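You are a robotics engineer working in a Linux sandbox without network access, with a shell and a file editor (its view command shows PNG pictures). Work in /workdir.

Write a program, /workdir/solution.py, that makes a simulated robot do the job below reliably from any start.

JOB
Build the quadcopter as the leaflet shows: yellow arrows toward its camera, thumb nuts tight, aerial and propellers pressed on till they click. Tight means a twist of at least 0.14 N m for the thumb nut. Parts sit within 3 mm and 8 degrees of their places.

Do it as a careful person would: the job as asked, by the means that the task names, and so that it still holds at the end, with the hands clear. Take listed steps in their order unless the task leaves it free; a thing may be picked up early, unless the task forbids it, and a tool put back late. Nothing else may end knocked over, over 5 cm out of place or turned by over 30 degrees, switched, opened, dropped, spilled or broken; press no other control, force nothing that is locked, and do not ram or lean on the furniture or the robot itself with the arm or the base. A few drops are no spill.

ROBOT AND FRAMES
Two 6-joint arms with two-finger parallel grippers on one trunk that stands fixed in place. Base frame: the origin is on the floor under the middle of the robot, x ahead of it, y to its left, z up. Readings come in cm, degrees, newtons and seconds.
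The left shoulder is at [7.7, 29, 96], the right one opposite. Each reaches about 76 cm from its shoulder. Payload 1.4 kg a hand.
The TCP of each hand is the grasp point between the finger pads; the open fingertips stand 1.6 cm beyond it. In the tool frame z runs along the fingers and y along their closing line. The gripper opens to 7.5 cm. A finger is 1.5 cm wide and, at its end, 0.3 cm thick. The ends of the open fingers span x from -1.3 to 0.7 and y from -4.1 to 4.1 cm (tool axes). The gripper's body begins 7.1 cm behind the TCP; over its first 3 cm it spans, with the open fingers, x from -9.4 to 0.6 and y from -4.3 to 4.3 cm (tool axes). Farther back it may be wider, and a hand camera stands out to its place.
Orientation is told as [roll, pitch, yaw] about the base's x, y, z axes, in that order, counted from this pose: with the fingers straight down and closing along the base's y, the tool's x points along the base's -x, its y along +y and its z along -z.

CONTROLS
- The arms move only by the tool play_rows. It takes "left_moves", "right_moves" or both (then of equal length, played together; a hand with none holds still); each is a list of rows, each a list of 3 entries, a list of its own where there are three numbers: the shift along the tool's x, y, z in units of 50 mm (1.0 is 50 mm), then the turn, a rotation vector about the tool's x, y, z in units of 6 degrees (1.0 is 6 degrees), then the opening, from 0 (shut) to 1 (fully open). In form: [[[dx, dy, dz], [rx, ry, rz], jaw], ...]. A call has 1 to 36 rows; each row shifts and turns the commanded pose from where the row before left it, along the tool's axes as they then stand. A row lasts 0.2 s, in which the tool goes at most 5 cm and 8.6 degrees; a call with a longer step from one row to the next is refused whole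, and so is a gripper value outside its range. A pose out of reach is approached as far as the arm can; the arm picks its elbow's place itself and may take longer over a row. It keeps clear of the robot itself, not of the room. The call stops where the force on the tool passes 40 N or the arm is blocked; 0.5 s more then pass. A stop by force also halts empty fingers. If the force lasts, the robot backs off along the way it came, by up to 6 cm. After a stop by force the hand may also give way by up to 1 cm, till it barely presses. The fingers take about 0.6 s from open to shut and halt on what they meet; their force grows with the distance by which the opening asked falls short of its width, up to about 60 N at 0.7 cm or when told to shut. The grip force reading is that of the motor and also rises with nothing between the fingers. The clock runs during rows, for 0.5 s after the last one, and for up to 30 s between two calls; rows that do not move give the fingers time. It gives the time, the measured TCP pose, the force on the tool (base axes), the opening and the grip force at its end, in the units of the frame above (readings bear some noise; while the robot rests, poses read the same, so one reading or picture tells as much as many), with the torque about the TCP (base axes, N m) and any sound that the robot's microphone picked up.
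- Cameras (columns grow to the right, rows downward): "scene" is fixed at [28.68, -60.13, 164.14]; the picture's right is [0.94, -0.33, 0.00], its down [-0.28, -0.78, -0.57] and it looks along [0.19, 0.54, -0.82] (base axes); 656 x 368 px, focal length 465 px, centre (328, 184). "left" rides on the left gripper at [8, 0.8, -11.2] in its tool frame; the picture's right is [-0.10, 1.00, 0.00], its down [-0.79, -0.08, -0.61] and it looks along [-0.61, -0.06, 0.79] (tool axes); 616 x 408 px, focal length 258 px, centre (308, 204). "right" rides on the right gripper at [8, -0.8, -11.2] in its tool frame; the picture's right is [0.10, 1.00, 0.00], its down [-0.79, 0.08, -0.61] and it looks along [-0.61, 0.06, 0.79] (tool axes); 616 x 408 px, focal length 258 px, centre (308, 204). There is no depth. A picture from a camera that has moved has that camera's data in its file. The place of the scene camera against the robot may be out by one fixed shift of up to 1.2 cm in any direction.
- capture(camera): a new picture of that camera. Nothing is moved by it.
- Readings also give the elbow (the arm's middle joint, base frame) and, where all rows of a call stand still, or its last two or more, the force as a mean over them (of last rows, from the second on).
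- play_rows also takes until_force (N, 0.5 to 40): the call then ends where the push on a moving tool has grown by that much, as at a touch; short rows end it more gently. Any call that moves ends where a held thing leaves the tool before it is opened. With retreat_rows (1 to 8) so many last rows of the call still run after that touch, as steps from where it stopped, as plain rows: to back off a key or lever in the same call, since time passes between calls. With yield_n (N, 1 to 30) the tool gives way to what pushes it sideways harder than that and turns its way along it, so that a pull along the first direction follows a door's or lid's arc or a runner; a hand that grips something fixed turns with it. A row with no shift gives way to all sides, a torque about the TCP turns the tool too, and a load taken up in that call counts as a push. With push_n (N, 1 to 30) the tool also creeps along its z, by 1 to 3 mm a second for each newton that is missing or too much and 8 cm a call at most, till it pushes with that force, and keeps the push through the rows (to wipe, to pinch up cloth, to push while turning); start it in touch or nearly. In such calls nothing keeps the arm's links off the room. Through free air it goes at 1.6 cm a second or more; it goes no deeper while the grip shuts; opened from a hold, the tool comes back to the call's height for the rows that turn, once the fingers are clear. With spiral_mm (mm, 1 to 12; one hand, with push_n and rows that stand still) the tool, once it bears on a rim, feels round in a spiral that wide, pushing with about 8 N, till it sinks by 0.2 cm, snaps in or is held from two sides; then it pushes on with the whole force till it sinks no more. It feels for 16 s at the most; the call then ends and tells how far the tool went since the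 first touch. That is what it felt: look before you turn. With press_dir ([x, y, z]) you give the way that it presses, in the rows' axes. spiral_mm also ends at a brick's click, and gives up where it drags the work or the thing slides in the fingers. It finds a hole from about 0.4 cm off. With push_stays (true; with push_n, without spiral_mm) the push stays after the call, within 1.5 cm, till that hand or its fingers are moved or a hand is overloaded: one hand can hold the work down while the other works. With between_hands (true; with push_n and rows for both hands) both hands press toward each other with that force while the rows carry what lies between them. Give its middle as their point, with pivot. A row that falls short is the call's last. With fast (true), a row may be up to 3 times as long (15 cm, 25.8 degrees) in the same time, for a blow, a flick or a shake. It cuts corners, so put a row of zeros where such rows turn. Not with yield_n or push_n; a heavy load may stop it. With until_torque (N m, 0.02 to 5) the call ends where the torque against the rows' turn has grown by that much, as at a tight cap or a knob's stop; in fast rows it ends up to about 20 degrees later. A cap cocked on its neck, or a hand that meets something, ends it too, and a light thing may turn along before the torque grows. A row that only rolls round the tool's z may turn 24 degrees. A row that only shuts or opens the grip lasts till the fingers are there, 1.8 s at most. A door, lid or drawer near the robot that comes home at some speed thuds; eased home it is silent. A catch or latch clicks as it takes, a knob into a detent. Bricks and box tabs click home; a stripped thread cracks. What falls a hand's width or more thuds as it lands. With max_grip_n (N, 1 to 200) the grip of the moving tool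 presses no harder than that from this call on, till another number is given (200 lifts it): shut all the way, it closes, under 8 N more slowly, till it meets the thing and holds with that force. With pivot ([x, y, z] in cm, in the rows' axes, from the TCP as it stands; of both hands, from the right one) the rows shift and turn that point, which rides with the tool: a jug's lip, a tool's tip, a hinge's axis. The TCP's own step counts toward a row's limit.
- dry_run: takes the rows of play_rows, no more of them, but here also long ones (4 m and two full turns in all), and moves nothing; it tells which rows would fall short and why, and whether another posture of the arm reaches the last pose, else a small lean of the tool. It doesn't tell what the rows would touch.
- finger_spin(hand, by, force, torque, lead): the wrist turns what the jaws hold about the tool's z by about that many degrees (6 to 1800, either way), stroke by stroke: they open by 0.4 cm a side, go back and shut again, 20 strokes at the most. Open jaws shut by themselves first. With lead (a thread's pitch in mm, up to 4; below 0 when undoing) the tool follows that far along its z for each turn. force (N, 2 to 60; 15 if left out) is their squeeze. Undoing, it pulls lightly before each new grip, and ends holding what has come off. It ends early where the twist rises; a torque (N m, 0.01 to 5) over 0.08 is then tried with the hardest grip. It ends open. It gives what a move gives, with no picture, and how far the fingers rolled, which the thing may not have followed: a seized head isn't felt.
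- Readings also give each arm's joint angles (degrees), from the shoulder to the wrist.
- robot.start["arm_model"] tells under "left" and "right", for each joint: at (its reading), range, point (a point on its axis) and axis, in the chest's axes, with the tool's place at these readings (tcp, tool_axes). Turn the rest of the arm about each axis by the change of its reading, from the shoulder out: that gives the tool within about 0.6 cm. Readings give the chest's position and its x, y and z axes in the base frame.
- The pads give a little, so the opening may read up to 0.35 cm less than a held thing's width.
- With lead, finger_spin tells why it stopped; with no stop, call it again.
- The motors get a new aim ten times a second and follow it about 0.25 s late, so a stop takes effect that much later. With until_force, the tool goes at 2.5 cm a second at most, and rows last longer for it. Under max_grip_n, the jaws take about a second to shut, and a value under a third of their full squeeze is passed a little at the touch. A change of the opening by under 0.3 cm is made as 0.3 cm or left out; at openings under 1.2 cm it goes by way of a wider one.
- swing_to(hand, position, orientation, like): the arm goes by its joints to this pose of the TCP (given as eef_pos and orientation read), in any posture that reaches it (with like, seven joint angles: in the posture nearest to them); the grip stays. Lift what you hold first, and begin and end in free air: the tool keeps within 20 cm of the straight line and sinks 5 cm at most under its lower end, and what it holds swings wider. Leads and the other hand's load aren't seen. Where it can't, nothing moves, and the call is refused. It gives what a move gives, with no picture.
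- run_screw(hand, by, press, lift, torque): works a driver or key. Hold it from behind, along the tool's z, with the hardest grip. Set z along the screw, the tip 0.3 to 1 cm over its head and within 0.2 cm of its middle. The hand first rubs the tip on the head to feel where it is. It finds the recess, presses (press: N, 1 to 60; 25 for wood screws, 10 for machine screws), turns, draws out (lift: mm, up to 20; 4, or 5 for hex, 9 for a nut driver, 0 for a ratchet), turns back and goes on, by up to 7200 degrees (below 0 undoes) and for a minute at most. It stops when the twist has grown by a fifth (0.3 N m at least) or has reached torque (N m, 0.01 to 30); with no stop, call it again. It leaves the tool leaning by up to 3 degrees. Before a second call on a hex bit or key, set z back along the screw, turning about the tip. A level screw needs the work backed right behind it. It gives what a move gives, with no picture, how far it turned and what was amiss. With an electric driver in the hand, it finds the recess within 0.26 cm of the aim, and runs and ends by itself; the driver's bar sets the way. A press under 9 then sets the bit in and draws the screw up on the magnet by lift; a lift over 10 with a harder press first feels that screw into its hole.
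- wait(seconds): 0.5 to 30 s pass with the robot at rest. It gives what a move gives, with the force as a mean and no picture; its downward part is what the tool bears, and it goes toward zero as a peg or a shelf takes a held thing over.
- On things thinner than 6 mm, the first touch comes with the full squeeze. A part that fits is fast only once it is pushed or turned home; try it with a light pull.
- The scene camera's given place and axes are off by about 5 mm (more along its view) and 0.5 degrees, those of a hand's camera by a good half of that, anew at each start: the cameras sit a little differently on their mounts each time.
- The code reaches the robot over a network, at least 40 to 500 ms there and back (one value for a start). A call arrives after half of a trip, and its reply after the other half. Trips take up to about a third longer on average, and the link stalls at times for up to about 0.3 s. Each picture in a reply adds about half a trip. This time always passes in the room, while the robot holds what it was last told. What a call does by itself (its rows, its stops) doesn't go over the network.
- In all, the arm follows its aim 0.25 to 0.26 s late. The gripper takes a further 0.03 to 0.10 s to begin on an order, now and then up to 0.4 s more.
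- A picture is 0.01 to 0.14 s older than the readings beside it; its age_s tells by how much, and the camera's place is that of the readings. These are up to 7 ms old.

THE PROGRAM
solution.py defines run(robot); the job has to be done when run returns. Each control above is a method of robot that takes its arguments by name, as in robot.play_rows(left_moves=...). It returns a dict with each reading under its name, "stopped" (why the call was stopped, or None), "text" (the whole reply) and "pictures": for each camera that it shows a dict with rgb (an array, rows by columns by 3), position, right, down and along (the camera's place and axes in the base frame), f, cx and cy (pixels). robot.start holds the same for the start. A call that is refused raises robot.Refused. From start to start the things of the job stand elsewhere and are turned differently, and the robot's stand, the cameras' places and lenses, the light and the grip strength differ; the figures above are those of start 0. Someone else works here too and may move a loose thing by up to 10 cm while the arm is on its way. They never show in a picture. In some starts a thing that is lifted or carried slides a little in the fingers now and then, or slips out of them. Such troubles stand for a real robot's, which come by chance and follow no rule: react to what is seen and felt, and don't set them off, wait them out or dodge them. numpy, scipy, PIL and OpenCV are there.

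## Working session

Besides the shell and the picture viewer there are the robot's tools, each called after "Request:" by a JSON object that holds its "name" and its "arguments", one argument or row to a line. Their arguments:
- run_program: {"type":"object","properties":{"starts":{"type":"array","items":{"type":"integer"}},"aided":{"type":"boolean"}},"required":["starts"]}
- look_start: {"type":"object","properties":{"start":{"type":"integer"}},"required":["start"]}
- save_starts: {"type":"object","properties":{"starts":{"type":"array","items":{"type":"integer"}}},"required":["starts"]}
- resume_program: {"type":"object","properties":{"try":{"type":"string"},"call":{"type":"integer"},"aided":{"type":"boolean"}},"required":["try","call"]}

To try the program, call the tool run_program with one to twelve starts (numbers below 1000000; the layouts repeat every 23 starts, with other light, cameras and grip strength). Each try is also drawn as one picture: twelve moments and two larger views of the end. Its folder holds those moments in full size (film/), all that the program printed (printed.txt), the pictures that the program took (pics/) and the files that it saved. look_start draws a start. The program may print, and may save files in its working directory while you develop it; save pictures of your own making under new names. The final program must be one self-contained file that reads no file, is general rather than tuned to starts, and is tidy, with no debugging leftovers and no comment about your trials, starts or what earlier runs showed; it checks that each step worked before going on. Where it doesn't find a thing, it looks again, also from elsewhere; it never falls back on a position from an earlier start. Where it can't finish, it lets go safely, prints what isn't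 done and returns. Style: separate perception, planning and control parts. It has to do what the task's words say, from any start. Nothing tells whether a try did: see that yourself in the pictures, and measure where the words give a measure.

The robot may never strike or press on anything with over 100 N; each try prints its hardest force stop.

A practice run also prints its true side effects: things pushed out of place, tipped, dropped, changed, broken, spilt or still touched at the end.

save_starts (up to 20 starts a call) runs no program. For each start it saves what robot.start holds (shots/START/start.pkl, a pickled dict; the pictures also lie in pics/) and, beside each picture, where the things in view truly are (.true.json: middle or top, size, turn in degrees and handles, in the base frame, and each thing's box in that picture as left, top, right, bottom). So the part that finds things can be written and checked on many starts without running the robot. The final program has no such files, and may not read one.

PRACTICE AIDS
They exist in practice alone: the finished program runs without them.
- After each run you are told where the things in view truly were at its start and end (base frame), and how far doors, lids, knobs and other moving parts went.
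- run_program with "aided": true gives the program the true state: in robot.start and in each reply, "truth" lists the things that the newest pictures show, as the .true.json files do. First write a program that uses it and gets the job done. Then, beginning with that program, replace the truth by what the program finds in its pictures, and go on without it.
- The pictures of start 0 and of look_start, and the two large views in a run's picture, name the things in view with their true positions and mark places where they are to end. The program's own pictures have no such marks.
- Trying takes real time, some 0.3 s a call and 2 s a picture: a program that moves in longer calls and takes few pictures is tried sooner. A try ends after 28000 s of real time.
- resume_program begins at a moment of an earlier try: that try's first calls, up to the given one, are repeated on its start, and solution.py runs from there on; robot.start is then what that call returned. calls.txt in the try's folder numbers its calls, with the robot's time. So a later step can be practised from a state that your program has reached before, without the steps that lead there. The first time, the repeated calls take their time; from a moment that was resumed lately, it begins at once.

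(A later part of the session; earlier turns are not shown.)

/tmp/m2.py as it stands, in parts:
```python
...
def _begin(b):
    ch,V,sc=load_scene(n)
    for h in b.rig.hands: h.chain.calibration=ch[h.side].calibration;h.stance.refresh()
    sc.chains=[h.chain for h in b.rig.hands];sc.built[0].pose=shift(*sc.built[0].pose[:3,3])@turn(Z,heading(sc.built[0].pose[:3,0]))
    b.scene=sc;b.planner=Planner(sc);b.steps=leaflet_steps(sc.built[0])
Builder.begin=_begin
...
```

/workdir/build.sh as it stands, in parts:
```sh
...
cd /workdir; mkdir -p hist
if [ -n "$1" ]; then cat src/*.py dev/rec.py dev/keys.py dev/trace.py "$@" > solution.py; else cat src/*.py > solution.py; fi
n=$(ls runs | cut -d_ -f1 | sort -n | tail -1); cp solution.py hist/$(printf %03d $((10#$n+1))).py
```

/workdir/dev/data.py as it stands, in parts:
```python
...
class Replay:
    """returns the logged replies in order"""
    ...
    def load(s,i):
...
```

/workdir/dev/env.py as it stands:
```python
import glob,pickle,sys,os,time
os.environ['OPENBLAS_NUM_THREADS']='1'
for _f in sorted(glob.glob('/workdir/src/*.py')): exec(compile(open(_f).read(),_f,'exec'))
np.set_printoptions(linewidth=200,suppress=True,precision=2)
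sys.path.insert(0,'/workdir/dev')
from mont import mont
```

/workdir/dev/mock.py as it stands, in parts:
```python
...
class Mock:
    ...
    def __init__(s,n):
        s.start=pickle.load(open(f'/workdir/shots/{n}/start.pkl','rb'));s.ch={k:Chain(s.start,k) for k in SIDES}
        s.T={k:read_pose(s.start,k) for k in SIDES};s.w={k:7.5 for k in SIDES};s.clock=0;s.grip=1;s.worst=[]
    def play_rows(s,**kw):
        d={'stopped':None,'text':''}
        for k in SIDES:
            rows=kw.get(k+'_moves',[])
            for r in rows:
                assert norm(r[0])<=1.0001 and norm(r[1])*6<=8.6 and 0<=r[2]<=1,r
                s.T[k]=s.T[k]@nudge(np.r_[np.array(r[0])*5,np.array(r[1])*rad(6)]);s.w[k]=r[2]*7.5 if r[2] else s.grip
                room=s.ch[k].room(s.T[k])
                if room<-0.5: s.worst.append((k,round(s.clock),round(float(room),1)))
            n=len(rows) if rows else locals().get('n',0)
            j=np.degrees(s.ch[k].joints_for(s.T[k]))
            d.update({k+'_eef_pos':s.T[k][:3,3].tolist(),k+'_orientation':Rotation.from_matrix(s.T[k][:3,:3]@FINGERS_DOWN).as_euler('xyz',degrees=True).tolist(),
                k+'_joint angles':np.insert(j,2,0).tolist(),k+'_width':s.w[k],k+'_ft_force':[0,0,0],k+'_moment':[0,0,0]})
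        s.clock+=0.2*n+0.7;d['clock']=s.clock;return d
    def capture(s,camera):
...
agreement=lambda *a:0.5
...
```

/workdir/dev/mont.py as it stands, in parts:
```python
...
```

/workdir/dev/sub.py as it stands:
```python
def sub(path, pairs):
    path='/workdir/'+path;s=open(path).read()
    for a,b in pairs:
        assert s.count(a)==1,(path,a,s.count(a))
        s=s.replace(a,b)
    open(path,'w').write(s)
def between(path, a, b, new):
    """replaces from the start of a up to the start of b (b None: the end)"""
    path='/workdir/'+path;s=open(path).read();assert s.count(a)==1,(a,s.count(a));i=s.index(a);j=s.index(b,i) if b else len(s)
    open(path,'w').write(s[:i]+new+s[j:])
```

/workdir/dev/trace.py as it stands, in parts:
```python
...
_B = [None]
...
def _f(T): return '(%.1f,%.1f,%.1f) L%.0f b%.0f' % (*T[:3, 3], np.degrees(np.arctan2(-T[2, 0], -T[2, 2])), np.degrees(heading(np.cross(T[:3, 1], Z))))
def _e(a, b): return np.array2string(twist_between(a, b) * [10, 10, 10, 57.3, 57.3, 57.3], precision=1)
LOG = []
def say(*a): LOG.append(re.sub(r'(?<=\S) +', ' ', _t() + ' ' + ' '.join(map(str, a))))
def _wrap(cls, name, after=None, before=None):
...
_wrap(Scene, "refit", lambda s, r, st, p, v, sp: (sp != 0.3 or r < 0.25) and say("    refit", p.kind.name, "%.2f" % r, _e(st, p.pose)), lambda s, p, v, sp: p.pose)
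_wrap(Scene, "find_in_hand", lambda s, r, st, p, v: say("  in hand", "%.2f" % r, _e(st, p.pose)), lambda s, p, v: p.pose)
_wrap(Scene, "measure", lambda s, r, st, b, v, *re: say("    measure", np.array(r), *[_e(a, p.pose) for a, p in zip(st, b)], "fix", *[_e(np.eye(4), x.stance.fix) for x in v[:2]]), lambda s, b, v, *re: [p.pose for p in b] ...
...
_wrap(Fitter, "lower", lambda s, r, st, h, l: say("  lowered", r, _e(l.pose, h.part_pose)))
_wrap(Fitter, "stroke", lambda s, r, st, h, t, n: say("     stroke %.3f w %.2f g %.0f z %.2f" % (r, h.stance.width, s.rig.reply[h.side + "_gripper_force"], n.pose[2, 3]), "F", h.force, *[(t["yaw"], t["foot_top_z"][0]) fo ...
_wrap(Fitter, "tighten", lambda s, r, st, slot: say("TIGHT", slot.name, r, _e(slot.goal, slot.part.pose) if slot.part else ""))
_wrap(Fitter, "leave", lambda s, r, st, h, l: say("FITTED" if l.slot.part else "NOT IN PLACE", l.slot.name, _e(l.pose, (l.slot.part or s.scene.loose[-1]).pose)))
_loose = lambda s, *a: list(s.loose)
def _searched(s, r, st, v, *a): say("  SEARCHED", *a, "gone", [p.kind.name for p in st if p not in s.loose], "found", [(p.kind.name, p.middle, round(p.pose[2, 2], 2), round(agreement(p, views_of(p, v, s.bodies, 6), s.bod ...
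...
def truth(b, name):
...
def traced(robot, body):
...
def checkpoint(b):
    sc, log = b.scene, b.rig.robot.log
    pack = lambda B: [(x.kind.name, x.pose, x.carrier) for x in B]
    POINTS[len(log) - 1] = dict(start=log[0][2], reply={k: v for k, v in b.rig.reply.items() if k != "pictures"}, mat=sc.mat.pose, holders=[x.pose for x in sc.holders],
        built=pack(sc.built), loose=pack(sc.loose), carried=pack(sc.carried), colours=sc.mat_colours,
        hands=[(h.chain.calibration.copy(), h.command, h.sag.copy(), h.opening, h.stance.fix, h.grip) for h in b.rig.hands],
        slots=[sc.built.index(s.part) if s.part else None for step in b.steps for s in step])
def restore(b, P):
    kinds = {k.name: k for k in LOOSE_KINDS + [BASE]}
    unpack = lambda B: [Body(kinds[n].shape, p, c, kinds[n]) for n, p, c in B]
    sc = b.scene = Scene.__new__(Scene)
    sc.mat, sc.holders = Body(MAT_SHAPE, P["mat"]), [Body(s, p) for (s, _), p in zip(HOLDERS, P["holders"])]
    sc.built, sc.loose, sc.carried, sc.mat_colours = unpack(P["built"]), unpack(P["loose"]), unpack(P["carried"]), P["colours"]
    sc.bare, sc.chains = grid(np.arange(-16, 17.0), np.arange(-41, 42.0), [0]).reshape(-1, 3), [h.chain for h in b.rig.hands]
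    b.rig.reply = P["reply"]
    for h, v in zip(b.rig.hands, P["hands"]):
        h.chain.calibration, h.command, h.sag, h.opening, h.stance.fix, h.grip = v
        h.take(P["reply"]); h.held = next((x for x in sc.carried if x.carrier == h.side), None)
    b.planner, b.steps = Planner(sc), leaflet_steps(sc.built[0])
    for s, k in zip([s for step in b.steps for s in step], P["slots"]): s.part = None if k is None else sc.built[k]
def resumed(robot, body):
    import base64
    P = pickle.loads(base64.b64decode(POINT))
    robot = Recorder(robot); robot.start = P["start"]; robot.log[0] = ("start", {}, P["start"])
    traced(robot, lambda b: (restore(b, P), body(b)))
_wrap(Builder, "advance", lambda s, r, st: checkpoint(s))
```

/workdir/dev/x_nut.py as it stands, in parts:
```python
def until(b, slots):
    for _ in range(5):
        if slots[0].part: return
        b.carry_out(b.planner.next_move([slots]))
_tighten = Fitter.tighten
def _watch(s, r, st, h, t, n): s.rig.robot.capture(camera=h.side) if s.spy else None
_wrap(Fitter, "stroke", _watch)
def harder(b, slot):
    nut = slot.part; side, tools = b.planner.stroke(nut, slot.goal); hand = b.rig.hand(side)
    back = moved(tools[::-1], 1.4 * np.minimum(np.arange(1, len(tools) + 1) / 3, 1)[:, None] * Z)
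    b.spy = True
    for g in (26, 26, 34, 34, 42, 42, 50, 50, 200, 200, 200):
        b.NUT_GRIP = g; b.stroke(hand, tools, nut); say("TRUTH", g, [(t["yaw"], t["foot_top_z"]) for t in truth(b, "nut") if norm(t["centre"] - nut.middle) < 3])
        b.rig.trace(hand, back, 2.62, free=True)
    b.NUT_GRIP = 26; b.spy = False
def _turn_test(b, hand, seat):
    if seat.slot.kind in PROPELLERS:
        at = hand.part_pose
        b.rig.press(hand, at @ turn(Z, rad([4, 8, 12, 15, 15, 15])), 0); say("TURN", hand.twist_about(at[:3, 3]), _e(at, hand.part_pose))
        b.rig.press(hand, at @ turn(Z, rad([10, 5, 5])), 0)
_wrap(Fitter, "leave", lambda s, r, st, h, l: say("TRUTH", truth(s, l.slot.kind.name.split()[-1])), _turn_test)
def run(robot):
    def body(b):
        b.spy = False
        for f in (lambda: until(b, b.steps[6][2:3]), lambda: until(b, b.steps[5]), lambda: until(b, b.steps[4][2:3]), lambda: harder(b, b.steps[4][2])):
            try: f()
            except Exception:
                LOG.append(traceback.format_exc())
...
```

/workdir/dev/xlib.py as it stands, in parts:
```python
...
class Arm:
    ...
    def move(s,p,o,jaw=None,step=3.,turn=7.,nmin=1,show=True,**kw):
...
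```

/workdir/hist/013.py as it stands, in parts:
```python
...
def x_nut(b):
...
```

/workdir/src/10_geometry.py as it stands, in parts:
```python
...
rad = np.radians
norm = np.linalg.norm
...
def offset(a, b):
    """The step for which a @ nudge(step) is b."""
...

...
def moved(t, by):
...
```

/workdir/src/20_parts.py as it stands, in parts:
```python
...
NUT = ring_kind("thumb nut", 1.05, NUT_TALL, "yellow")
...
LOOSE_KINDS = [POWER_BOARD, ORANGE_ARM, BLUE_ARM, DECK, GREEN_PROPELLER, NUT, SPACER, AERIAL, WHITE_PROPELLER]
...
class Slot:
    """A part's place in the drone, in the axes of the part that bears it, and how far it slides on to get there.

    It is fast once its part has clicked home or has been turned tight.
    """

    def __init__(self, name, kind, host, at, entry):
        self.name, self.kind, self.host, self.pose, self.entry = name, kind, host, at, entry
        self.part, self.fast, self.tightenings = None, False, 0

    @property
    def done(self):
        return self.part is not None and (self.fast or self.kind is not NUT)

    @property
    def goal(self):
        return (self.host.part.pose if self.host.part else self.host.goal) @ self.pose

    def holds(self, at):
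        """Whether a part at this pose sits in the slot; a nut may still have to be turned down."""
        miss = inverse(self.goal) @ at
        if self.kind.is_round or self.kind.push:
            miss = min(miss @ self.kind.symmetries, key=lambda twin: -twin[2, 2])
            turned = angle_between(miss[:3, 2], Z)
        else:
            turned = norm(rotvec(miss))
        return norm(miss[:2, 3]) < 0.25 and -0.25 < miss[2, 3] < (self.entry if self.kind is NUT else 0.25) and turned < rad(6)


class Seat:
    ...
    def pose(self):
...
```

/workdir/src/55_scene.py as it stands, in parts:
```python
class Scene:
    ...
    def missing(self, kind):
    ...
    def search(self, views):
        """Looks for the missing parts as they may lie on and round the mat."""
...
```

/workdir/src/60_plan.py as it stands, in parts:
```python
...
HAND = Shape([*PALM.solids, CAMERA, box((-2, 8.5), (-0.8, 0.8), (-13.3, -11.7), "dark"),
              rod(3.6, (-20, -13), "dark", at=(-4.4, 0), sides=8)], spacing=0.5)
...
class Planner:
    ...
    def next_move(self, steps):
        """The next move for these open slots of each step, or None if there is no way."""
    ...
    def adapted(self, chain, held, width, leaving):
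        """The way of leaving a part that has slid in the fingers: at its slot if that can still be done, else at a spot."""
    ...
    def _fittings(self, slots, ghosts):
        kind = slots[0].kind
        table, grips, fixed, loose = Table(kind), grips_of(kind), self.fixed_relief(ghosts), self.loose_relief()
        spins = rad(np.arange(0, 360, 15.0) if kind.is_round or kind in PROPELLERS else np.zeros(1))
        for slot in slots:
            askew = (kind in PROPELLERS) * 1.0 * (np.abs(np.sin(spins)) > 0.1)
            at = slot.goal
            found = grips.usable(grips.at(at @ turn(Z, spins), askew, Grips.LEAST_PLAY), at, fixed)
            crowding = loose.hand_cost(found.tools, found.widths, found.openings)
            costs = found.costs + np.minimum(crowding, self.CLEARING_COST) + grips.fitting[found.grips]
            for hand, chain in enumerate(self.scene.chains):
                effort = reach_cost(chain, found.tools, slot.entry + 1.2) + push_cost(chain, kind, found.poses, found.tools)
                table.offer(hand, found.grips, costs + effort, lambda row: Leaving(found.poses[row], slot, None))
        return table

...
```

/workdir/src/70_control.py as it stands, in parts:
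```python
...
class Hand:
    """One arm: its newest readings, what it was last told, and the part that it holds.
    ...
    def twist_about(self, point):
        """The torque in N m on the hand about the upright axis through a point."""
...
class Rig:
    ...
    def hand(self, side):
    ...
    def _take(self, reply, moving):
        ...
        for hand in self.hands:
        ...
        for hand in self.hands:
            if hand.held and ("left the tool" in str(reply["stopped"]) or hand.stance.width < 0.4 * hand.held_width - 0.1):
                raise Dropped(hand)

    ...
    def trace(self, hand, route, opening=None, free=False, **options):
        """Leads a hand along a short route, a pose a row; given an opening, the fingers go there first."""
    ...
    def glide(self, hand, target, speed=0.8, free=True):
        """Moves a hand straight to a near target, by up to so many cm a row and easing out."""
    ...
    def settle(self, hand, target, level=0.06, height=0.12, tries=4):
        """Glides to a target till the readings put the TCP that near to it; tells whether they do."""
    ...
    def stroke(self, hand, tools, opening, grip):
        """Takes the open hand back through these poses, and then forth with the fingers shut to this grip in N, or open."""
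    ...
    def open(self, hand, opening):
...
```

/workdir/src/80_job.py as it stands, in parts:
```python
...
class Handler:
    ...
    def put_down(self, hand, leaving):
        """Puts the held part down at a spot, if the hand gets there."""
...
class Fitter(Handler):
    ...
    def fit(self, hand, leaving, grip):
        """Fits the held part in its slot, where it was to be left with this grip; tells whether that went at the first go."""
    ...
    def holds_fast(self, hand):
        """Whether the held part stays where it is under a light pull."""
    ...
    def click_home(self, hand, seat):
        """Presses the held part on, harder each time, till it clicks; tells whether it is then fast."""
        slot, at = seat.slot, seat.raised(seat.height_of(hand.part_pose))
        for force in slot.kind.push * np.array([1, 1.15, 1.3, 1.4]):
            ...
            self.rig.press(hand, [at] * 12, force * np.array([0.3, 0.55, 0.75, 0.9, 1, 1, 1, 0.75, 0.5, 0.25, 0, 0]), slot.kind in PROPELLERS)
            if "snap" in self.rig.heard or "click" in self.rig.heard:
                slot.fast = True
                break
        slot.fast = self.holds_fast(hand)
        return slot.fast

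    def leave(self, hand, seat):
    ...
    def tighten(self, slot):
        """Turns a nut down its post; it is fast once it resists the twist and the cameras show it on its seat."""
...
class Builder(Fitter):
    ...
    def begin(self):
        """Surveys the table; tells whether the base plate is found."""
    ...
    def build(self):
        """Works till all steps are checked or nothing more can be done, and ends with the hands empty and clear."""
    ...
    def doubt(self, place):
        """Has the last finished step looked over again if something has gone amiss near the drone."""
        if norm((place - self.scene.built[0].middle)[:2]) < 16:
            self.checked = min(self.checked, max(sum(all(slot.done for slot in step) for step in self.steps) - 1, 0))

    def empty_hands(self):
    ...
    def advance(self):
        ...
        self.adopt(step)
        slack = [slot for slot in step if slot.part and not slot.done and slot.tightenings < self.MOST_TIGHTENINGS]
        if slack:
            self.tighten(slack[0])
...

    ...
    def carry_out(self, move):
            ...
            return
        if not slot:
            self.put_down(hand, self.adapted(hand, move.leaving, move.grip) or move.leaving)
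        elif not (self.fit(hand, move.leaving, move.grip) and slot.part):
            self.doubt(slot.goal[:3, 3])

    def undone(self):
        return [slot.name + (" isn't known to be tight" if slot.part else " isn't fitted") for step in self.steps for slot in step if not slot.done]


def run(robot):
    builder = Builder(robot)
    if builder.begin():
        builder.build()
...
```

```bash
cd /workdir && grep -n "left the tool" -B2 -A3 runs/012*/trace.txt | cut -c1-220 | head -20; python3 - <<'E'
exec(open('/workdir/dev/env.py').read());exec(open('/workdir/dev/data.py').read())
import re
for f in sorted(glob.glob('/workdir/runs/012*')):
    for l in open(f+'/trace.txt'):
        if 'left the tool' in l and '!!' in l:
            c=int(re.search(r'#(\d+)',l).group(1));r=Replay(f)
            for k in (c-1,c,c+1):
                d=r.load(k);print(f[-8:],k,d.get('left_width'),d.get('right_width'),d.get('right_gripper_force'),d.get('stopped'),d.get('heard'))
r=Replay('/workdir/runs/014_start1');d=r.load(330);print(d['text'])
E
```

```text
runs/012_start1/trace.txt-351- 735.4 #434 glide [ 0. 0. 30. -0. 0. -0.] miss [-4.1 0.8 -7.4 0.2 0.9 0.1] F [ 0. 0.3 -2.2] 
runs/012_start1/trace.txt-352- 735.4 #435 taken True w 1.36/1.52 [ 2.9 0.5 -3.5 0.4 3.4 0.8]
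runs/012_start1/trace.txt:353: 738.8 #436 !! stopped in row 9 (right hand): the held thing left the tool; the commanded pose is now the measured one
runs/012_start1/trace.txt-354- 738.8 #436 travel right False [ 300. -537.6 44. -16. 13.2 -85.3] other (54.6,32.7,93.6) L8 b-75
runs/012_start1/trace.txt-355- 757.4 #439 glide [-300. 537.6 -69. 16. -13.2 85.3] miss [ 5.3 -0.2 -2.4 -0. -0. -1. ] F [-3.7 -4.1 1.2] 
runs/012_start1/trace.txt-356- 758.7 #440 glide [-5.3 0.2 -2.1 0. 0. 1. ] miss [ 0.8 0.9 0.3 0.2 -0. -0.1] F [ 2.6 1.9 -0.2] 
--
runs/012_start2/trace.txt-116- 266.7 #163 glide [ 0.7 -0.6 -11.8 0. 0.1 -0.4] miss [-0.5 0.4 -0.8 -0.2 0. 0.1] F [-1.8 -0.1 0.3] 
runs/012_start2/trace.txt-117- 266.7 #165 measure [0.04] [-0.2 0. -0.3 -0.4 -0.5 0.2] fix [-1.7 -0.7 1.4 -0. -0.2 -0. ] [ 1.3 0.1 -1. 0.1 0.1 0. ]
runs/012_start2/trace.txt:118: 268.6 #166 !! stopped in row 3 (right hand): the held thing left the tool; the commanded pose is now the measured one
runs/012_start2/trace.txt:119: 268.6 #166 glide [ 1.6 0.7 -7.4 -0.4 -0.1 -0. ] miss [ 0.2 -0.1 1.7 0.4 0. 0. ] F [-1.9 -0.8 0.9] stopped in row 3 (right hand): the held thing left the tool; the commanded pose is now the 
runs/012_start2/trace.txt-120- 268.6 #168 measure [0.] [-0.7 2.3 -0.8 -1.7 -0.3 -0.8] fix [-1.6 -0.8 1.2 -0.1 -0.2 -0. ] [ 0.9 0.3 -1. 0. 0.2 0. ]
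runs/012_start2/trace.txt-121- 270.7 #169 glide [ 0.4 -0.9 -4.1 -1.4 -0.7 -1.6] miss [ 1.8 -1.2 0.2 0.5 -0.2 -0.1] F [ 0.8 -0.4 0.2] 
runs/012_start2/trace.txt-122- 271.9 #170 glide [-1.8 1.2 -0.2 -0.5 0.2 0.1] miss [-0.4 0.1 0.1 -0.1 0. -0.1] F [-1.2 -0.4 -0.6] 
2_start1 435 None None None None None
2_start1 436 7.51 0.0 38.1 stopped in row 9 (right hand): the held thing left the tool; the commanded pose is now the measured one None
2_start1 437 7.51 0.0 38.8 None None
2_start2 165 None None None None None
2_start2 166 7.49 0.0 43.6 stopped in row 3 (right hand): the held thing left the tool; the commanded pose is now the measured one None
2_start2 167 None None None None None
clock: 1518.5
left_eef_pos: [58.44, 0.19, 83.24]
left_orientation: [8.0, -60.9, -97.4]
left_ft_force: [-4.4, -0.3, -0.5]
left_mean force: [-5.7, 1.02, 0.9]
left_moment: [-0.1, 0.02, 0.02]
left_width: 1.97
left_gripper_force: 31.7
left_joint angles: [18.5, 65.5, 0.0, 51.2, 31.1, 34.7, -56.9]
left_elbow: [30.71, 21.71, 106.98]
right_eef_pos: [56.0, -15.56, 86.58]
right_orientation: [29.2, -10.7, -9.8]
right_ft_force: [-0.6, -0.3, -0.4]
right_mean force: [-0.05, -0.19, 0.17]
right_moment: [0.0, 0.01, 0.01]
right_width: 7.51
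right_gripper_force: 0.1
right_joint angles: [7.0, 53.3, 0.0, 57.6, 50.1, 65.2, 18.2]
right_elbow: [29.02, -27.18, 111.81]
left joints allow a turn about the tool's z of: [60.0, -40.0]
chest position: [0.0, -0.0, 95.98]
chest axes: [[1.0, 0.0, 0.0], [0.0, 1.0, 0.0], [0.0, 0.0, 1.0]]
stops so far: 2
```

```bash
cd /workdir && python3 - <<'E'
exec(open('/workdir/dev/sub.py').read())
sub('src/70_control.py',[
('''            if hand.held and ("left the tool" in str(reply["stopped"]) or hand.stance.width < 0.4 * hand.held_width - 0.1):
''','''            if hand.held and hand.stance.width < (0.15 if "left the tool" in str(reply["stopped"]) else 0.4 * hand.held_width - 0.1):
'''),
])
sub('src/80_job.py',[
('''            if "snap" in self.rig.heard or "click" in self.rig.heard:
                slot.fast = True
                break
        slot.fast = self.holds_fast(hand)
        return slot.fast
''','''            slot.fast = "snap" in self.rig.heard or "click" in self.rig.heard
            if slot.fast:
                return True
        return self.holds_fast(hand)
'''),
('''tells whether it is then fast."""
        slot, at''','''tells whether it has, or at least holds a pull."""
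        slot, at'''),
('''        """Has the last finished step looked over again if something has gone amiss near the drone."""
        if norm((place - self.scene.built[0].middle)[:2]) < 16:
''','''        """Has the last finished step looked over again if something has gone amiss near the drone while no nut holds it."""
        if norm((place - self.scene.built[0].middle)[:2]) < 16 and not any(slot.fast for step in self.steps for slot in step):
'''),
('''        slack = [slot for slot in step if slot.part and not slot.done and slot.tightenings < self.MOST_TIGHTENINGS]
''','''        slack = [slot for slot in step if slot.kind is NUT and slot.part and not slot.fast and slot.tightenings < self.MOST_TIGHTENINGS]
'''),
('''" isn't known to be tight" if slot.part''','''" isn't known to be fast" if slot.part'''),
])
sub('src/20_parts.py',[('''(self.fast or self.kind is not NUT)''','''(self.fast or not (self.kind is NUT or self.kind.push))''')])
sub('dev/trace.py',[
('''say("  in hand", "%.2f" % r, _e(st, p.pose))''','''r and say("  IN HAND", _e(st, p.pose), "%.2f" % agreement(p, v, s.bodies))'''),
('''_wrap(Fitter, "stroke", lambda s, r, st, h, t, n: say("     stroke %.3f w %.2f g %.0f z %.2f" % (r, h.stance.width, s.rig.reply[h.side + "_gripper_force"], n.pose[2, 3]), "F", h.force, *[(t["yaw"], t["foot_top_z"][0]) for t in truth(s, "nut") if norm(t["centre"] - n.middle) < 3][-1:]))
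_wrap(Fitter, "tighten", lambda s, r, st, slot: say("TIGHT", slot.name, r, _e(slot.goal, slot.part.pose) if slot.part else ""))
''','''_NUT = [None]
def _stroked(s, r, st, h, t, o, g):
    n = _NUT[0]; say("     stroke %.3f w %.2f g %.0f z %.2f" % (h.twist_about(n.middle), h.stance.width, s.reply[h.side + "_gripper_force"], n.pose[2, 3]), "F", h.force, _e(t[-1], h.tool))
_wrap(Rig, "stroke", _stroked)
_wrap(Fitter, "turn_down", None, lambda s, h, t, o, n, z: (_NUT.__setitem__(0, n), say("  TURN", h.side, len(t), _f(t[0]), _f(t[-1]), "height %.2f" % z)))
_wrap(Fitter, "tighten", lambda s, r, st, slot: say("TIGHT", slot.name, slot.fast, _e(slot.goal, slot.part.pose) if slot.part else ""))
_wrap(Fitter, "confirm", lambda s, r, st, slots, v: [say("  IN PLACE" if x.part else "NOT IN PLACE", x.name, _e(x.goal, p.pose), "%.2f" % a) for x, (p, a) in zip(slots, st)], lambda s, slots, v: [(x.part, agreement(x.part, v, s.scene.bodies)) for x in slots])
_wrap(Builder, "inspect", lambda s, r, st, step: say("INSPECTED", s.checked, r))
_wrap(Builder, "adopt", lambda s, r, st, step: [say("ADOPTED", x.name) for x, p in zip(step, st) if x.part is not p], lambda s, step: [x.part for x in step])
_wrap(Hand, "resume", None, lambda s: say("  !! RESUME", s.side, _e(s.command, s.stance.read)))
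_wrap(Handler, "search", None, lambda s, *a: say("  SEARCH", *a))
_wrap(Planner, "next_move", lambda s, r, st, steps: r is None and say("NO MOVE"))
'''),
('''_wrap(Fitter, "leave", lambda s, r, st, h, l: say("FITTED" if l.slot.part else "NOT IN PLACE", l.slot.name, _e(l.pose, (l.slot.part or s.scene.loose[-1]).pose)))
''','''_wrap(Fitter, "leave", lambda s, r, st, h, l: l.slot.part and say("FITTED", l.slot.name, l.slot.fast))
'''),
('''h.stance.fix, h.grip) for h in b.rig.hands],
''','''h.stance.fix, h.grip) for h in b.rig.hands],
        held=[h.held_width for h in b.rig.hands], fast=[(s.fast, s.tightenings) for step in b.steps for s in step], checked=b.checked,
'''),
('''s.part = None if k is None else sc.built[k]
''','''s.part = None if k is None else sc.built[k]
    for s, k in zip([s for step in b.steps for s in step], P.get("fast", [])): s.fast, s.tightenings = k
    for h, w in zip(b.rig.hands, P.get("held", [])): h.held_width = w
    b.checked = P.get("checked", sum(all(s.part for s in step) for step in b.steps))
'''),
('''_wrap(Builder, "advance", lambda s, r, st: checkpoint(s))''','''class _Late(Exception): pass
LIMIT = [4200]
def _late(s, *a, **k):
    if getattr(s, "reply", {}).get("clock", 0) > LIMIT[0]: raise _Late()
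_wrap(Rig, "play", None, _late)
_wrap(Builder, "guarded", lambda s, r, st, a: checkpoint(s))
def whole(b):
    if b.steps or b.begin():
        say("BEGUN", [(k.name, b.scene.missing(k)) for k in LOOSE_KINDS if b.scene.missing(k)]); checkpoint(b)
        b.build()
    say("END", b.undone()); print("undone:", b.undone())'''),
])
open('dev/x_all.py','w').write('def run(robot):\n    traced(robot, whole)\n')
open('dev/x_on.py','w').write('def run(robot):\n    resumed(robot, whole)\n')
open('dev/x_nut.py','w').write('''def until(b, slots):
    for _ in range(5):
        b.empty_hands()
        if slots[0].part: return
        b.carry_out(b.planner.next_move([slots]))
SPY = [0, None]
def _spy(s, r, st, h, t, o, g):
    SPY[1] = h, t, o
    if SPY[0] > 0:
        SPY[0] -= 1; s.robot.capture(camera=h.side)
        say("TRUTH", g, [(x["yaw"], x["foot_top_z"][0]) for x in truth(_B[0], "nut") if norm(x["centre"] - _NUT[0].middle) < 3][-1:])
_wrap(Rig, "stroke", _spy)
def harder(b):
    h, t, o = SPY[1]; SPY[0] = 99
    b.rig.glide(h, moved(t[-1], 1.2 * Z)); b.rig.settle(h, moved(t[-1], 1.2 * Z), 0.12, 0.3, 2); b.rig.settle(h, t[-1], 0.15, 0.2, 3)
    for g in (0, 26, 34, 34, 42, 42, 200, 200, 200): b.rig.stroke(h, t, o, g)
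    b.rig.trace(h, [h.tool], o); b.rig.glide(h, moved(h.tool, 3 * Z))
def run(robot):
    def body(b):
        SPY[0] = 9
        for f in (lambda: until(b, b.steps[4][2:3]), lambda: b.tighten(b.steps[4][2]), lambda: harder(b), lambda: until(b, b.steps[6][2:3])):
            try: f()
            except Exception:
                LOG.append(traceback.format_exc())
                if any(h.held for h in b.rig.hands): break
    resumed(robot, body)
''')
sub('dev/mock.py',[("d={'stopped':None,'text':''}","d={'stopped':None,'text':'','heard':'snap'};s.n=s.n+1 if kw.get('max_grip_n',200)<100 else 0"),("s.grip=1;","s.grip=1;s.n=0;"),
 ("k+'_moment':[0,0,0]","k+'_moment':[0,0,0.3*(s.n>15)],k+'_gripper_force':0")])
E
./build.sh dev/x_all.py && time python3 /tmp/m2.py 1 v > /tmp/o.txt; grep -v "glide\|stroke\|press\|refit\|measure\|travel" /tmp/o.txt | cut -c1-170 | head -70; tail -3 /tmp/o.txt | cut -c1-400
```

```text
undone: ["front left orange motor arm isn't fitted", "front right orange motor arm isn't fitted", "rear right blue motor arm isn't fitted", "rear left blue motor arm isn'
   0.0 #0 END ["front left orange motor arm isn't fitted", "front right orange motor arm isn't fitted", "rear right blue motor arm isn't fitted", "rear left blue motor ar
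0 []
undone: ["front left orange motor arm isn't fitted", "front right orange motor arm isn't fitted", "rear right blue motor arm isn't fitted", "rear left blue motor arm isn't fitted", "power board isn't fitted", "front left spacer isn't fitted", "front right spacer isn't fitted", "rear right spacer isn't fitted", "rear left spacer isn't fitted", "controller deck isn't fitted", "front left thumb nut i
   0.0 #0 END ["front left orange motor arm isn't fitted", "front right orange motor arm isn't fitted", "rear right blue motor arm isn't fitted", "rear left blue motor arm isn't fitted", "power board isn't fitted", "front left spacer isn't fitted", "front right spacer isn't fitted", "rear right spacer isn't fitted", "rear left spacer isn't fitted", "controller deck isn't fitted", "front left thumb
0 []
real	0m0.752s
user	0m0.633s
sys	0m0.070s
```

```bash
cd /workdir && sed -i 's/b.steps=leaflet_steps(sc.built\[0\])$/b.steps=leaflet_steps(sc.built[0]);sc.carried=[];sc.mat_colours={};return True/' /tmp/m2.py && time python3 /tmp/m2.py 1 v > /tmp/o.txt; grep -v "glide\|stroke\|press\|refit\|measure\|travel" /tmp/o.txt | cut -c1-170 | head -90; tail -3 /tmp/o.txt | cut -c1-400
```

```text
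ost recent call last):
  File "<string>", line 2781, in traced
  File "<string>", line 2835, in whole
  File "<string>", line 2801, in checkpoint
AttributeError: 'Rig' object has no attribute 'reply'

   0.0 #0 BEGUN []
Traceback (most recent call last):
  File "<string>", line 2781, in traced
  File "<string>", line 2835, in whole
  File "<string>", line 2801, in checkpoint
AttributeError: 'Rig' object has no attribute 'reply'

0 []
AttributeError: 'Rig' object has no attribute 'reply'

0 []
real	0m0.635s
user	0m0.552s
sys	0m0.068s
```

```bash
cd /workdir && sed -i 's/sc.mat_colours={};return True/sc.mat_colours={};b.go_home();return True/' /tmp/m2.py && time python3 /tmp/m2.py 1 v > /tmp/o.txt; grep -v "glide\|stroke\|press\|refit\|measure\|travel" /tmp/o.txt | cut -c1-170 | awk 'NR<12 || /MOVE|TURN|TIGHT|INSP|END|NOT|Error|File/' | head -90; tail -1 /tmp/o.txt | cut -c1-400
```

```text
undone: ["front left orange motor arm isn't fitted", "front right orange motor arm isn't fitted", "rear right blue motor arm isn't fitted", "rear left blue motor arm isn'
   2.9 #1 BEGUN []
   2.9 #1 MOVE spacer left (46.3,5.5,77.3) L5 b22 -> (41.4,3.9,77.3) L5 b-83 spot cost 4.3
  16.0 #12 taken True w 1.17/1.27 [-1.3 0. -1.7 0. -0.2 0. ]
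  28.0 #21 MOVE orange motor arm left (60.1,9.8,77.0) L41 b34 -> (48.6,3.0,77.6) L50 b-45 front right orange motor arm cost 2.6
  42.8 #32 taken False w 3.26/1.56 
  42.8 #32 MOVE power board right (67.1,-11.1,77.4) L45 b34 -> (49.8,10.6,77.3) L45 b61 spot cost 14.3
  52.8 #40 taken True w 3.26/3.36 [ 0.3 0. 0.6 0. -0. 0. ]
  63.1 #48 MOVE blue motor arm left (54.3,33.1,77.3) L51 b-90 -> (59.9,-8.2,77.3) L50 b-45 rear left blue motor arm cost 3.1
  74.3 #56 taken True w 1.46/1.56 [0.8 0. 0.1 0. 0.1 0. ]
  84.4 #64 engaged True
  90.9 #72 NOT IN PLACE rear left blue motor arm [ -9.5 6.3 -16.1 1.7 2.4 0.1] 0.50
  90.9 #72 MOVE blue motor arm left (40.5,32.2,77.5) L30 b83 -> (38.4,-10.7,77.1) L22 b-85 spot cost 8.0
 117.7 #88 MOVE blue motor arm right (38.7,-14.6,77.0) L48 b95 -> (59.7,1.9,78.0) L40 b45 rear right blue motor arm cost 3.2
 145.6 #113 NOT IN PLACE rear right blue motor arm [ -8.6 -4.9 -12.9 -1.2 2.1 -0.1] 0.50
 145.6 #113 MOVE blue motor arm right (62.2,-11.5,77.4) L42 b-15 -> (63.0,-12.1,79.4) L45 b-15 rear left blue motor arm cost 9.0
 173.7 #139 NOT IN PLACE rear left blue motor arm [-11.7 -5.1 -18.7 -1.3 2.8 0.1] 0.50
 173.7 #139 MOVE blue motor arm right (62.0,-13.0,77.5) L42 b15 -> (63.0,-12.6,79.4) L45 b15 rear left blue motor arm cost 8.7
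 201.1 #165 NOT IN PLACE rear left blue motor arm [-12.3 -6.4 -20.2 -1.7 2.8 0. ] 0.50
 201.1 #165 MOVE blue motor arm right (61.9,-13.1,77.3) L42 b15 -> (63.0,-12.6,79.4) L45 b15 rear left blue motor arm cost 8.8
 228.8 #191 NOT IN PLACE rear left blue motor arm [-12.3 -6.4 -20.2 -1.7 2.8 0. ] 0.50
 228.8 #191 MOVE blue motor arm right (61.9,-13.1,77.3) L42 b15 -> (63.0,-12.6,79.4) L45 b15 rear left blue motor arm cost 8.8
 256.4 #217 NOT IN PLACE rear left blue motor arm [-12.3 -6.4 -20.2 -1.7 2.8 0. ] 0.50
 256.4 #217 MOVE blue motor arm right (61.9,-13.1,77.3) L42 b15 -> (63.0,-12.6,79.4) L45 b15 rear left blue motor arm cost 8.8
 283.9 #243 NOT IN PLACE rear left blue motor arm [-12.3 -6.4 -20.2 -1.7 2.8 0. ] 0.50
 283.9 #243 MOVE blue motor arm right (61.9,-13.1,77.3) L42 b15 -> (63.0,-12.6,79.4) L45 b15 rear left blue motor arm cost 8.8
 311.1 #269 NOT IN PLACE rear left blue motor arm [-12.3 -6.4 -20.2 -1.7 2.8 0. ] 0.50
 311.1 #269 MOVE blue motor arm right (61.9,-13.1,77.3) L42 b15 -> (63.0,-12.6,79.4) L45 b15 rear left blue motor arm cost 8.8
 338.6 #295 NOT IN PLACE rear left blue motor arm [-12.3 -6.4 -20.2 -1.7 2.8 0. ] 0.50
 338.6 #295 MOVE blue motor arm right (61.9,-13.1,77.3) L42 b15 -> (63.0,-12.6,79.4) L45 b15 rear left blue motor arm cost 8.8
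 366.0 #321 NOT IN PLACE rear left blue motor arm [-12.3 -6.4 -20.2 -1.7 2.8 0. ] 0.50
 366.0 #321 MOVE blue motor arm right (61.9,-13.1,77.3) L42 b15 -> (63.0,-12.6,79.4) L45 b15 rear left blue motor arm cost 8.8
 393.5 #347 NOT IN PLACE rear left blue motor arm [-12.3 -6.4 -20.2 -1.7 2.8 0. ] 0.50
 393.5 #347 MOVE blue motor arm right (61.9,-13.1,77.3) L42 b15 -> (63.0,-12.6,79.4) L45 b15 rear left blue motor arm cost 8.8
 421.1 #373 NOT IN PLACE rear left blue motor arm [-12.3 -6.4 -20.2 -1.7 2.8 0. ] 0.50
 421.1 #373 MOVE blue motor arm right (61.9,-13.1,77.3) L42 b15 -> (63.0,-12.6,79.4) L45 b15 rear left blue motor arm cost 8.8
 448.8 #399 NOT IN PLACE rear left blue motor arm [-12.3 -6.4 -20.2 -1.7 2.8 0. ] 0.50
 448.8 #399 MOVE blue motor arm right (61.9,-13.1,77.3) L42 b15 -> (63.0,-12.6,79.4) L45 b15 rear left blue motor arm cost 8.8
 476.4 #425 NOT IN PLACE rear left blue motor arm [-12.3 -6.4 -20.2 -1.7 2.8 0. ] 0.50
 476.4 #425 MOVE blue motor arm right (61.9,-13.1,77.3) L42 b15 -> (63.0,-12.6,79.4) L45 b15 rear left blue motor arm cost 8.8
 503.9 #451 NOT IN PLACE rear left blue motor arm [-12.3 -6.4 -20.2 -1.7 2.8 0. ] 0.50
 503.9 #451 MOVE blue motor arm right (61.9,-13.1,77.3) L42 b15 -> (63.0,-12.6,79.4) L45 b15 rear left blue motor arm cost 8.8
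 531.3 #477 NOT IN PLACE rear left blue motor arm [-12.3 -6.4 -20.2 -1.7 2.8 0. ] 0.50
 531.3 #477 MOVE blue motor arm right (61.9,-13.1,77.3) L42 b15 -> (63.0,-12.6,79.4) L45 b15 rear left blue motor arm cost 8.8
 559.0 #503 NOT IN PLACE rear left blue motor arm [-12.3 -6.4 -20.2 -1.7 2.8 0. ] 0.50
 559.0 #503 MOVE blue motor arm right (61.9,-13.1,77.3) L42 b15 -> (63.0,-12.6,79.4) L45 b15 rear left blue motor arm cost 8.8
 586.6 #529 NOT IN PLACE rear left blue motor arm [-12.3 -6.4 -20.2 -1.7 2.8 0. ] 0.50
 586.6 #529 MOVE blue motor arm right (61.9,-13.1,77.3) L42 b15 -> (63.0,-12.6,79.4) L45 b15 rear left blue motor arm cost 8.8
 614.1 #555 NOT IN PLACE rear left blue motor arm [-12.3 -6.4 -20.2 -1.7 2.8 0. ] 0.50
 614.1 #555 MOVE blue motor arm right (61.9,-13.1,77.3) L42 b15 -> (63.0,-12.6,79.4) L45 b15 rear left blue motor arm cost 8.8
 641.3 #581 NOT IN PLACE rear left blue motor arm [-12.3 -6.4 -20.2 -1.7 2.8 0. ] 0.50
 641.3 #581 MOVE blue motor arm right (61.9,-13.1,77.3) L42 b15 -> (63.0,-12.6,79.4) L45 b15 rear left blue motor arm cost 8.8
 668.6 #607 NOT IN PLACE rear left blue motor arm [-12.3 -6.4 -20.2 -1.7 2.8 0. ] 0.50
 668.6 #607 MOVE blue motor arm right (61.9,-13.1,77.3) L42 b15 -> (63.0,-12.6,79.4) L45 b15 rear left blue motor arm cost 8.8
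 696.0 #633 NOT IN PLACE rear left blue motor arm [-12.3 -6.4 -20.2 -1.7 2.8 0. ] 0.50
 696.0 #633 MOVE blue motor arm right (61.9,-13.1,77.3) L42 b15 -> (63.0,-12.6,79.4) L45 b15 rear left blue motor arm cost 8.8
 723.5 #659 NOT IN PLACE rear left blue motor arm [-12.3 -6.4 -20.2 -1.7 2.8 0. ] 0.50
 723.5 #659 MOVE blue motor arm right (61.9,-13.1,77.3) L42 b15 -> (63.0,-12.6,79.4) L45 b15 rear left blue motor arm cost 8.8
 751.1 #685 NOT IN PLACE rear left blue motor arm [-12.3 -6.4 -20.2 -1.7 2.8 0. ] 0.50
 751.1 #685 MOVE blue motor arm right (61.9,-13.1,77.3) L42 b15 -> (63.0,-12.6,79.4) L45 b15 rear left blue motor arm cost 8.8
 778.8 #711 NOT IN PLACE rear left blue motor arm [-12.3 -6.4 -20.2 -1.7 2.8 0. ] 0.50
 778.8 #711 MOVE blue motor arm right (61.9,-13.1,77.3) L42 b15 -> (63.0,-12.6,79.4) L45 b15 rear left blue motor arm cost 8.8
 806.0 #737 NOT IN PLACE rear left blue motor arm [-12.3 -6.4 -20.2 -1.7 2.8 0. ] 0.50
 806.0 #737 MOVE blue motor arm right (61.9,-13.1,77.3) L42 b15 -> (63.0,-12.6,79.4) L45 b15 rear left blue motor arm cost 8.8
 833.4 #763 NOT IN PLACE rear left blue motor arm [-12.3 -6.4 -20.2 -1.7 2.8 0. ] 0.50
 833.4 #763 MOVE blue motor arm right (61.9,-13.1,77.3) L42 b15 -> (63.0,-12.6,79.4) L45 b15 rear left blue motor arm cost 8.8
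 861.1 #789 NOT IN PLACE rear left blue motor arm [-12.3 -6.4 -20.2 -1.7 2.8 0. ] 0.50
 861.1 #789 MOVE blue motor arm right (61.9,-13.1,77.3) L42 b15 -> (63.0,-12.6,79.4) L45 b15 rear left blue motor arm cost 8.8
 888.5 #815 NOT IN PLACE rear left blue motor arm [-12.3 -6.4 -20.2 -1.7 2.8 0. ] 0.50
 888.5 #815 MOVE blue motor arm right (61.9,-13.1,77.3) L42 b15 -> (63.0,-12.6,79.4) L45 b15 rear left blue motor arm cost 8.8
 916.0 #841 NOT IN PLACE rear left blue motor arm [-12.3 -6.4 -20.2 -1.7 2.8 0. ] 0.50
 916.0 #841 MOVE blue motor arm right (61.9,-13.1,77.3) L42 b15 -> (63.0,-12.6,79.4) L45 b15 rear left blue motor arm cost 8.8
 943.6 #867 NOT IN PLACE rear left blue motor arm [-12.3 -6.4 -20.2 -1.7 2.8 0. ] 0.50
 943.6 #867 MOVE blue motor arm right (61.9,-13.1,77.3) L42 b15 -> (63.0,-12.6,79.4) L45 b15 rear left blue motor arm cost 8.8
 971.3 #893 NOT IN PLACE rear left blue motor arm [-12.3 -6.4 -20.2 -1.7 2.8 0. ] 0.50
 971.3 #893 MOVE blue motor arm right (61.9,-13.1,77.3) L42 b15 -> (63.0,-12.6,79.4) L45 b15 rear left blue motor arm cost 8.8
 998.9 #919 NOT IN PLACE rear left blue motor arm [-12.3 -6.4 -20.2 -1.7 2.8 0. ] 0.50
 998.9 #919 MOVE blue motor arm right (61.9,-13.1,77.3) L42 b15 -> (63.0,-12.6,79.4) L45 b15 rear left blue motor arm cost 8.8
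1026.4 #945 NOT IN PLACE rear left blue motor arm [-12.3 -6.4 -20.2 -1.7 2.8 0. ] 0.50
1026.4 #945 MOVE blue motor arm right (61.9,-13.1,77.3) L42 b15 -> (63.0,-12.6,79.4) L45 b15 rear left blue motor arm cost 8.8
1053.6 #971 NOT IN PLACE rear left blue motor arm [-12.3 -6.4 -20.2 -1.7 2.8 0. ] 0.50
1053.6 #971 MOVE blue motor arm right (61.9,-13.1,77.3) L42 b15 -> (63.0,-12.6,79.4) L45 b15 rear left blue motor arm cost 8.8
1081.3 #997 NOT IN PLACE rear left blue motor arm [-12.3 -6.4 -20.2 -1.7 2.8 0. ] 0.50
1081.3 #997 MOVE blue motor arm right (61.9,-13.1,77.3) L42 b15 -> (63.0,-12.6,79.4) L45 b15 rear left blue motor arm cost 8.8
1108.9 #1023 NOT IN PLACE rear left blue motor arm [-12.3 -6.4 -20.2 -1.7 2.8 0. ] 0.50
1108.9 #1023 MOVE blue motor arm right (61.9,-13.1,77.3) L42 b15 -> (63.0,-12.6,79.4) L45 b15 rear left blue motor arm cost 8.8
1136.4 #1049 NOT IN PLACE rear left blue motor arm [-12.3 -6.4 -20.2 -1.7 2.8 0. ] 0.50
1136.4 #1049 MOVE blue motor arm right (61.9,-13.1,77.3) L42 b15 -> (63.0,-12.6,79.4) L45 b15 rear left blue motor arm cost 8.8
1163.8 #1075 NOT IN PLACE rear left blue motor arm [-12.3 -6.4 -20.2 -1.7 2.8 0. ] 0.50
1163.8 #1075 MOVE blue motor arm right (61.9,-13.1,77.3) L42 b15 -> (63.0,-12.6,79.4) L45 b15 rear left blue motor arm cost 8.8
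3009.0000000000036 []
real	2m25.730s
user	2m22.669s
sys	0m1.928s
```

```bash
cd /workdir && python3 - <<'E'
exec(open('/workdir/dev/sub.py').read())
sub('src/20_parts.py',[('''        self.part, self.fast, self.tightenings = None, False, 0
''','''        self.part, self.fast, self.tightenings, self.tried = None, False, 0, []
'''),
('''    It is fast once its part has clicked home or has been turned tight.
''','''    It is fast once its part has clicked home or has been turned tight. It keeps the tool's poses with which it was tried.
''')])
sub('src/60_plan.py',[('''            costs = found.costs + np.minimum(crowding, self.CLEARING_COST) + grips.fitting[found.grips]
''','''            costs = found.costs + np.minimum(crowding, self.CLEARING_COST) + grips.fitting[found.grips]
            for tool in slot.tried:
                change = offset(tool, found.tools) / np.r_[[1.5] * 3, rad([25] * 3)]
                costs += 1.5 * np.exp(-np.sum(change ** 2, -1))
''')])
sub('src/80_job.py',[('''        if not slot:
            self.put_down(hand, self.adapted(hand, move.leaving, move.grip) or move.leaving)
        elif not (self.fit(hand, move.leaving, move.grip) and slot.part):
''','''        if not slot:
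            self.put_down(hand, self.adapted(hand, move.leaving, move.grip) or move.leaving)
            return
        slot.tried.append(move.leaving.pose @ move.grip)
        if not (self.fit(hand, move.leaving, move.grip) and slot.part):
''')])
E
grep -n "^def offset" -A6 src/10_geometry.py
cat >> dev/mock.py <<'E'
Slot.holds=lambda s,at:True
Hand.learn=lambda *a:None
E
./build.sh dev/x_all.py && time python3 /tmp/m2.py 1 v > /tmp/o.txt; grep -v "glide\|stroke\|press\|refit\|measure\|travel" /tmp/o.txt | cut -c1-150 | awk '/MOVE|TURN|TIGHT|INSP|END|NOT|Error|File/' | tail -n +12 | head -50; tail -1 /tmp/o.txt | cut -c1-400
```

```text
80:def offset(a, b):
81-    """The step for which a @ nudge(step) is b."""
82-    d = inverse(a) @ b
83-    return np.r_[d[:3, 3], rotvec(d)]
84-
85-
86-def adjoint(t):
  File "<string>", line 2735, in call
  File "<string>", line 2663, in adopt
ValueError: list.remove(x): x not in list
2.9000000000000004 []
real	0m0.883s
user	0m0.734s
sys	0m0.128s
```

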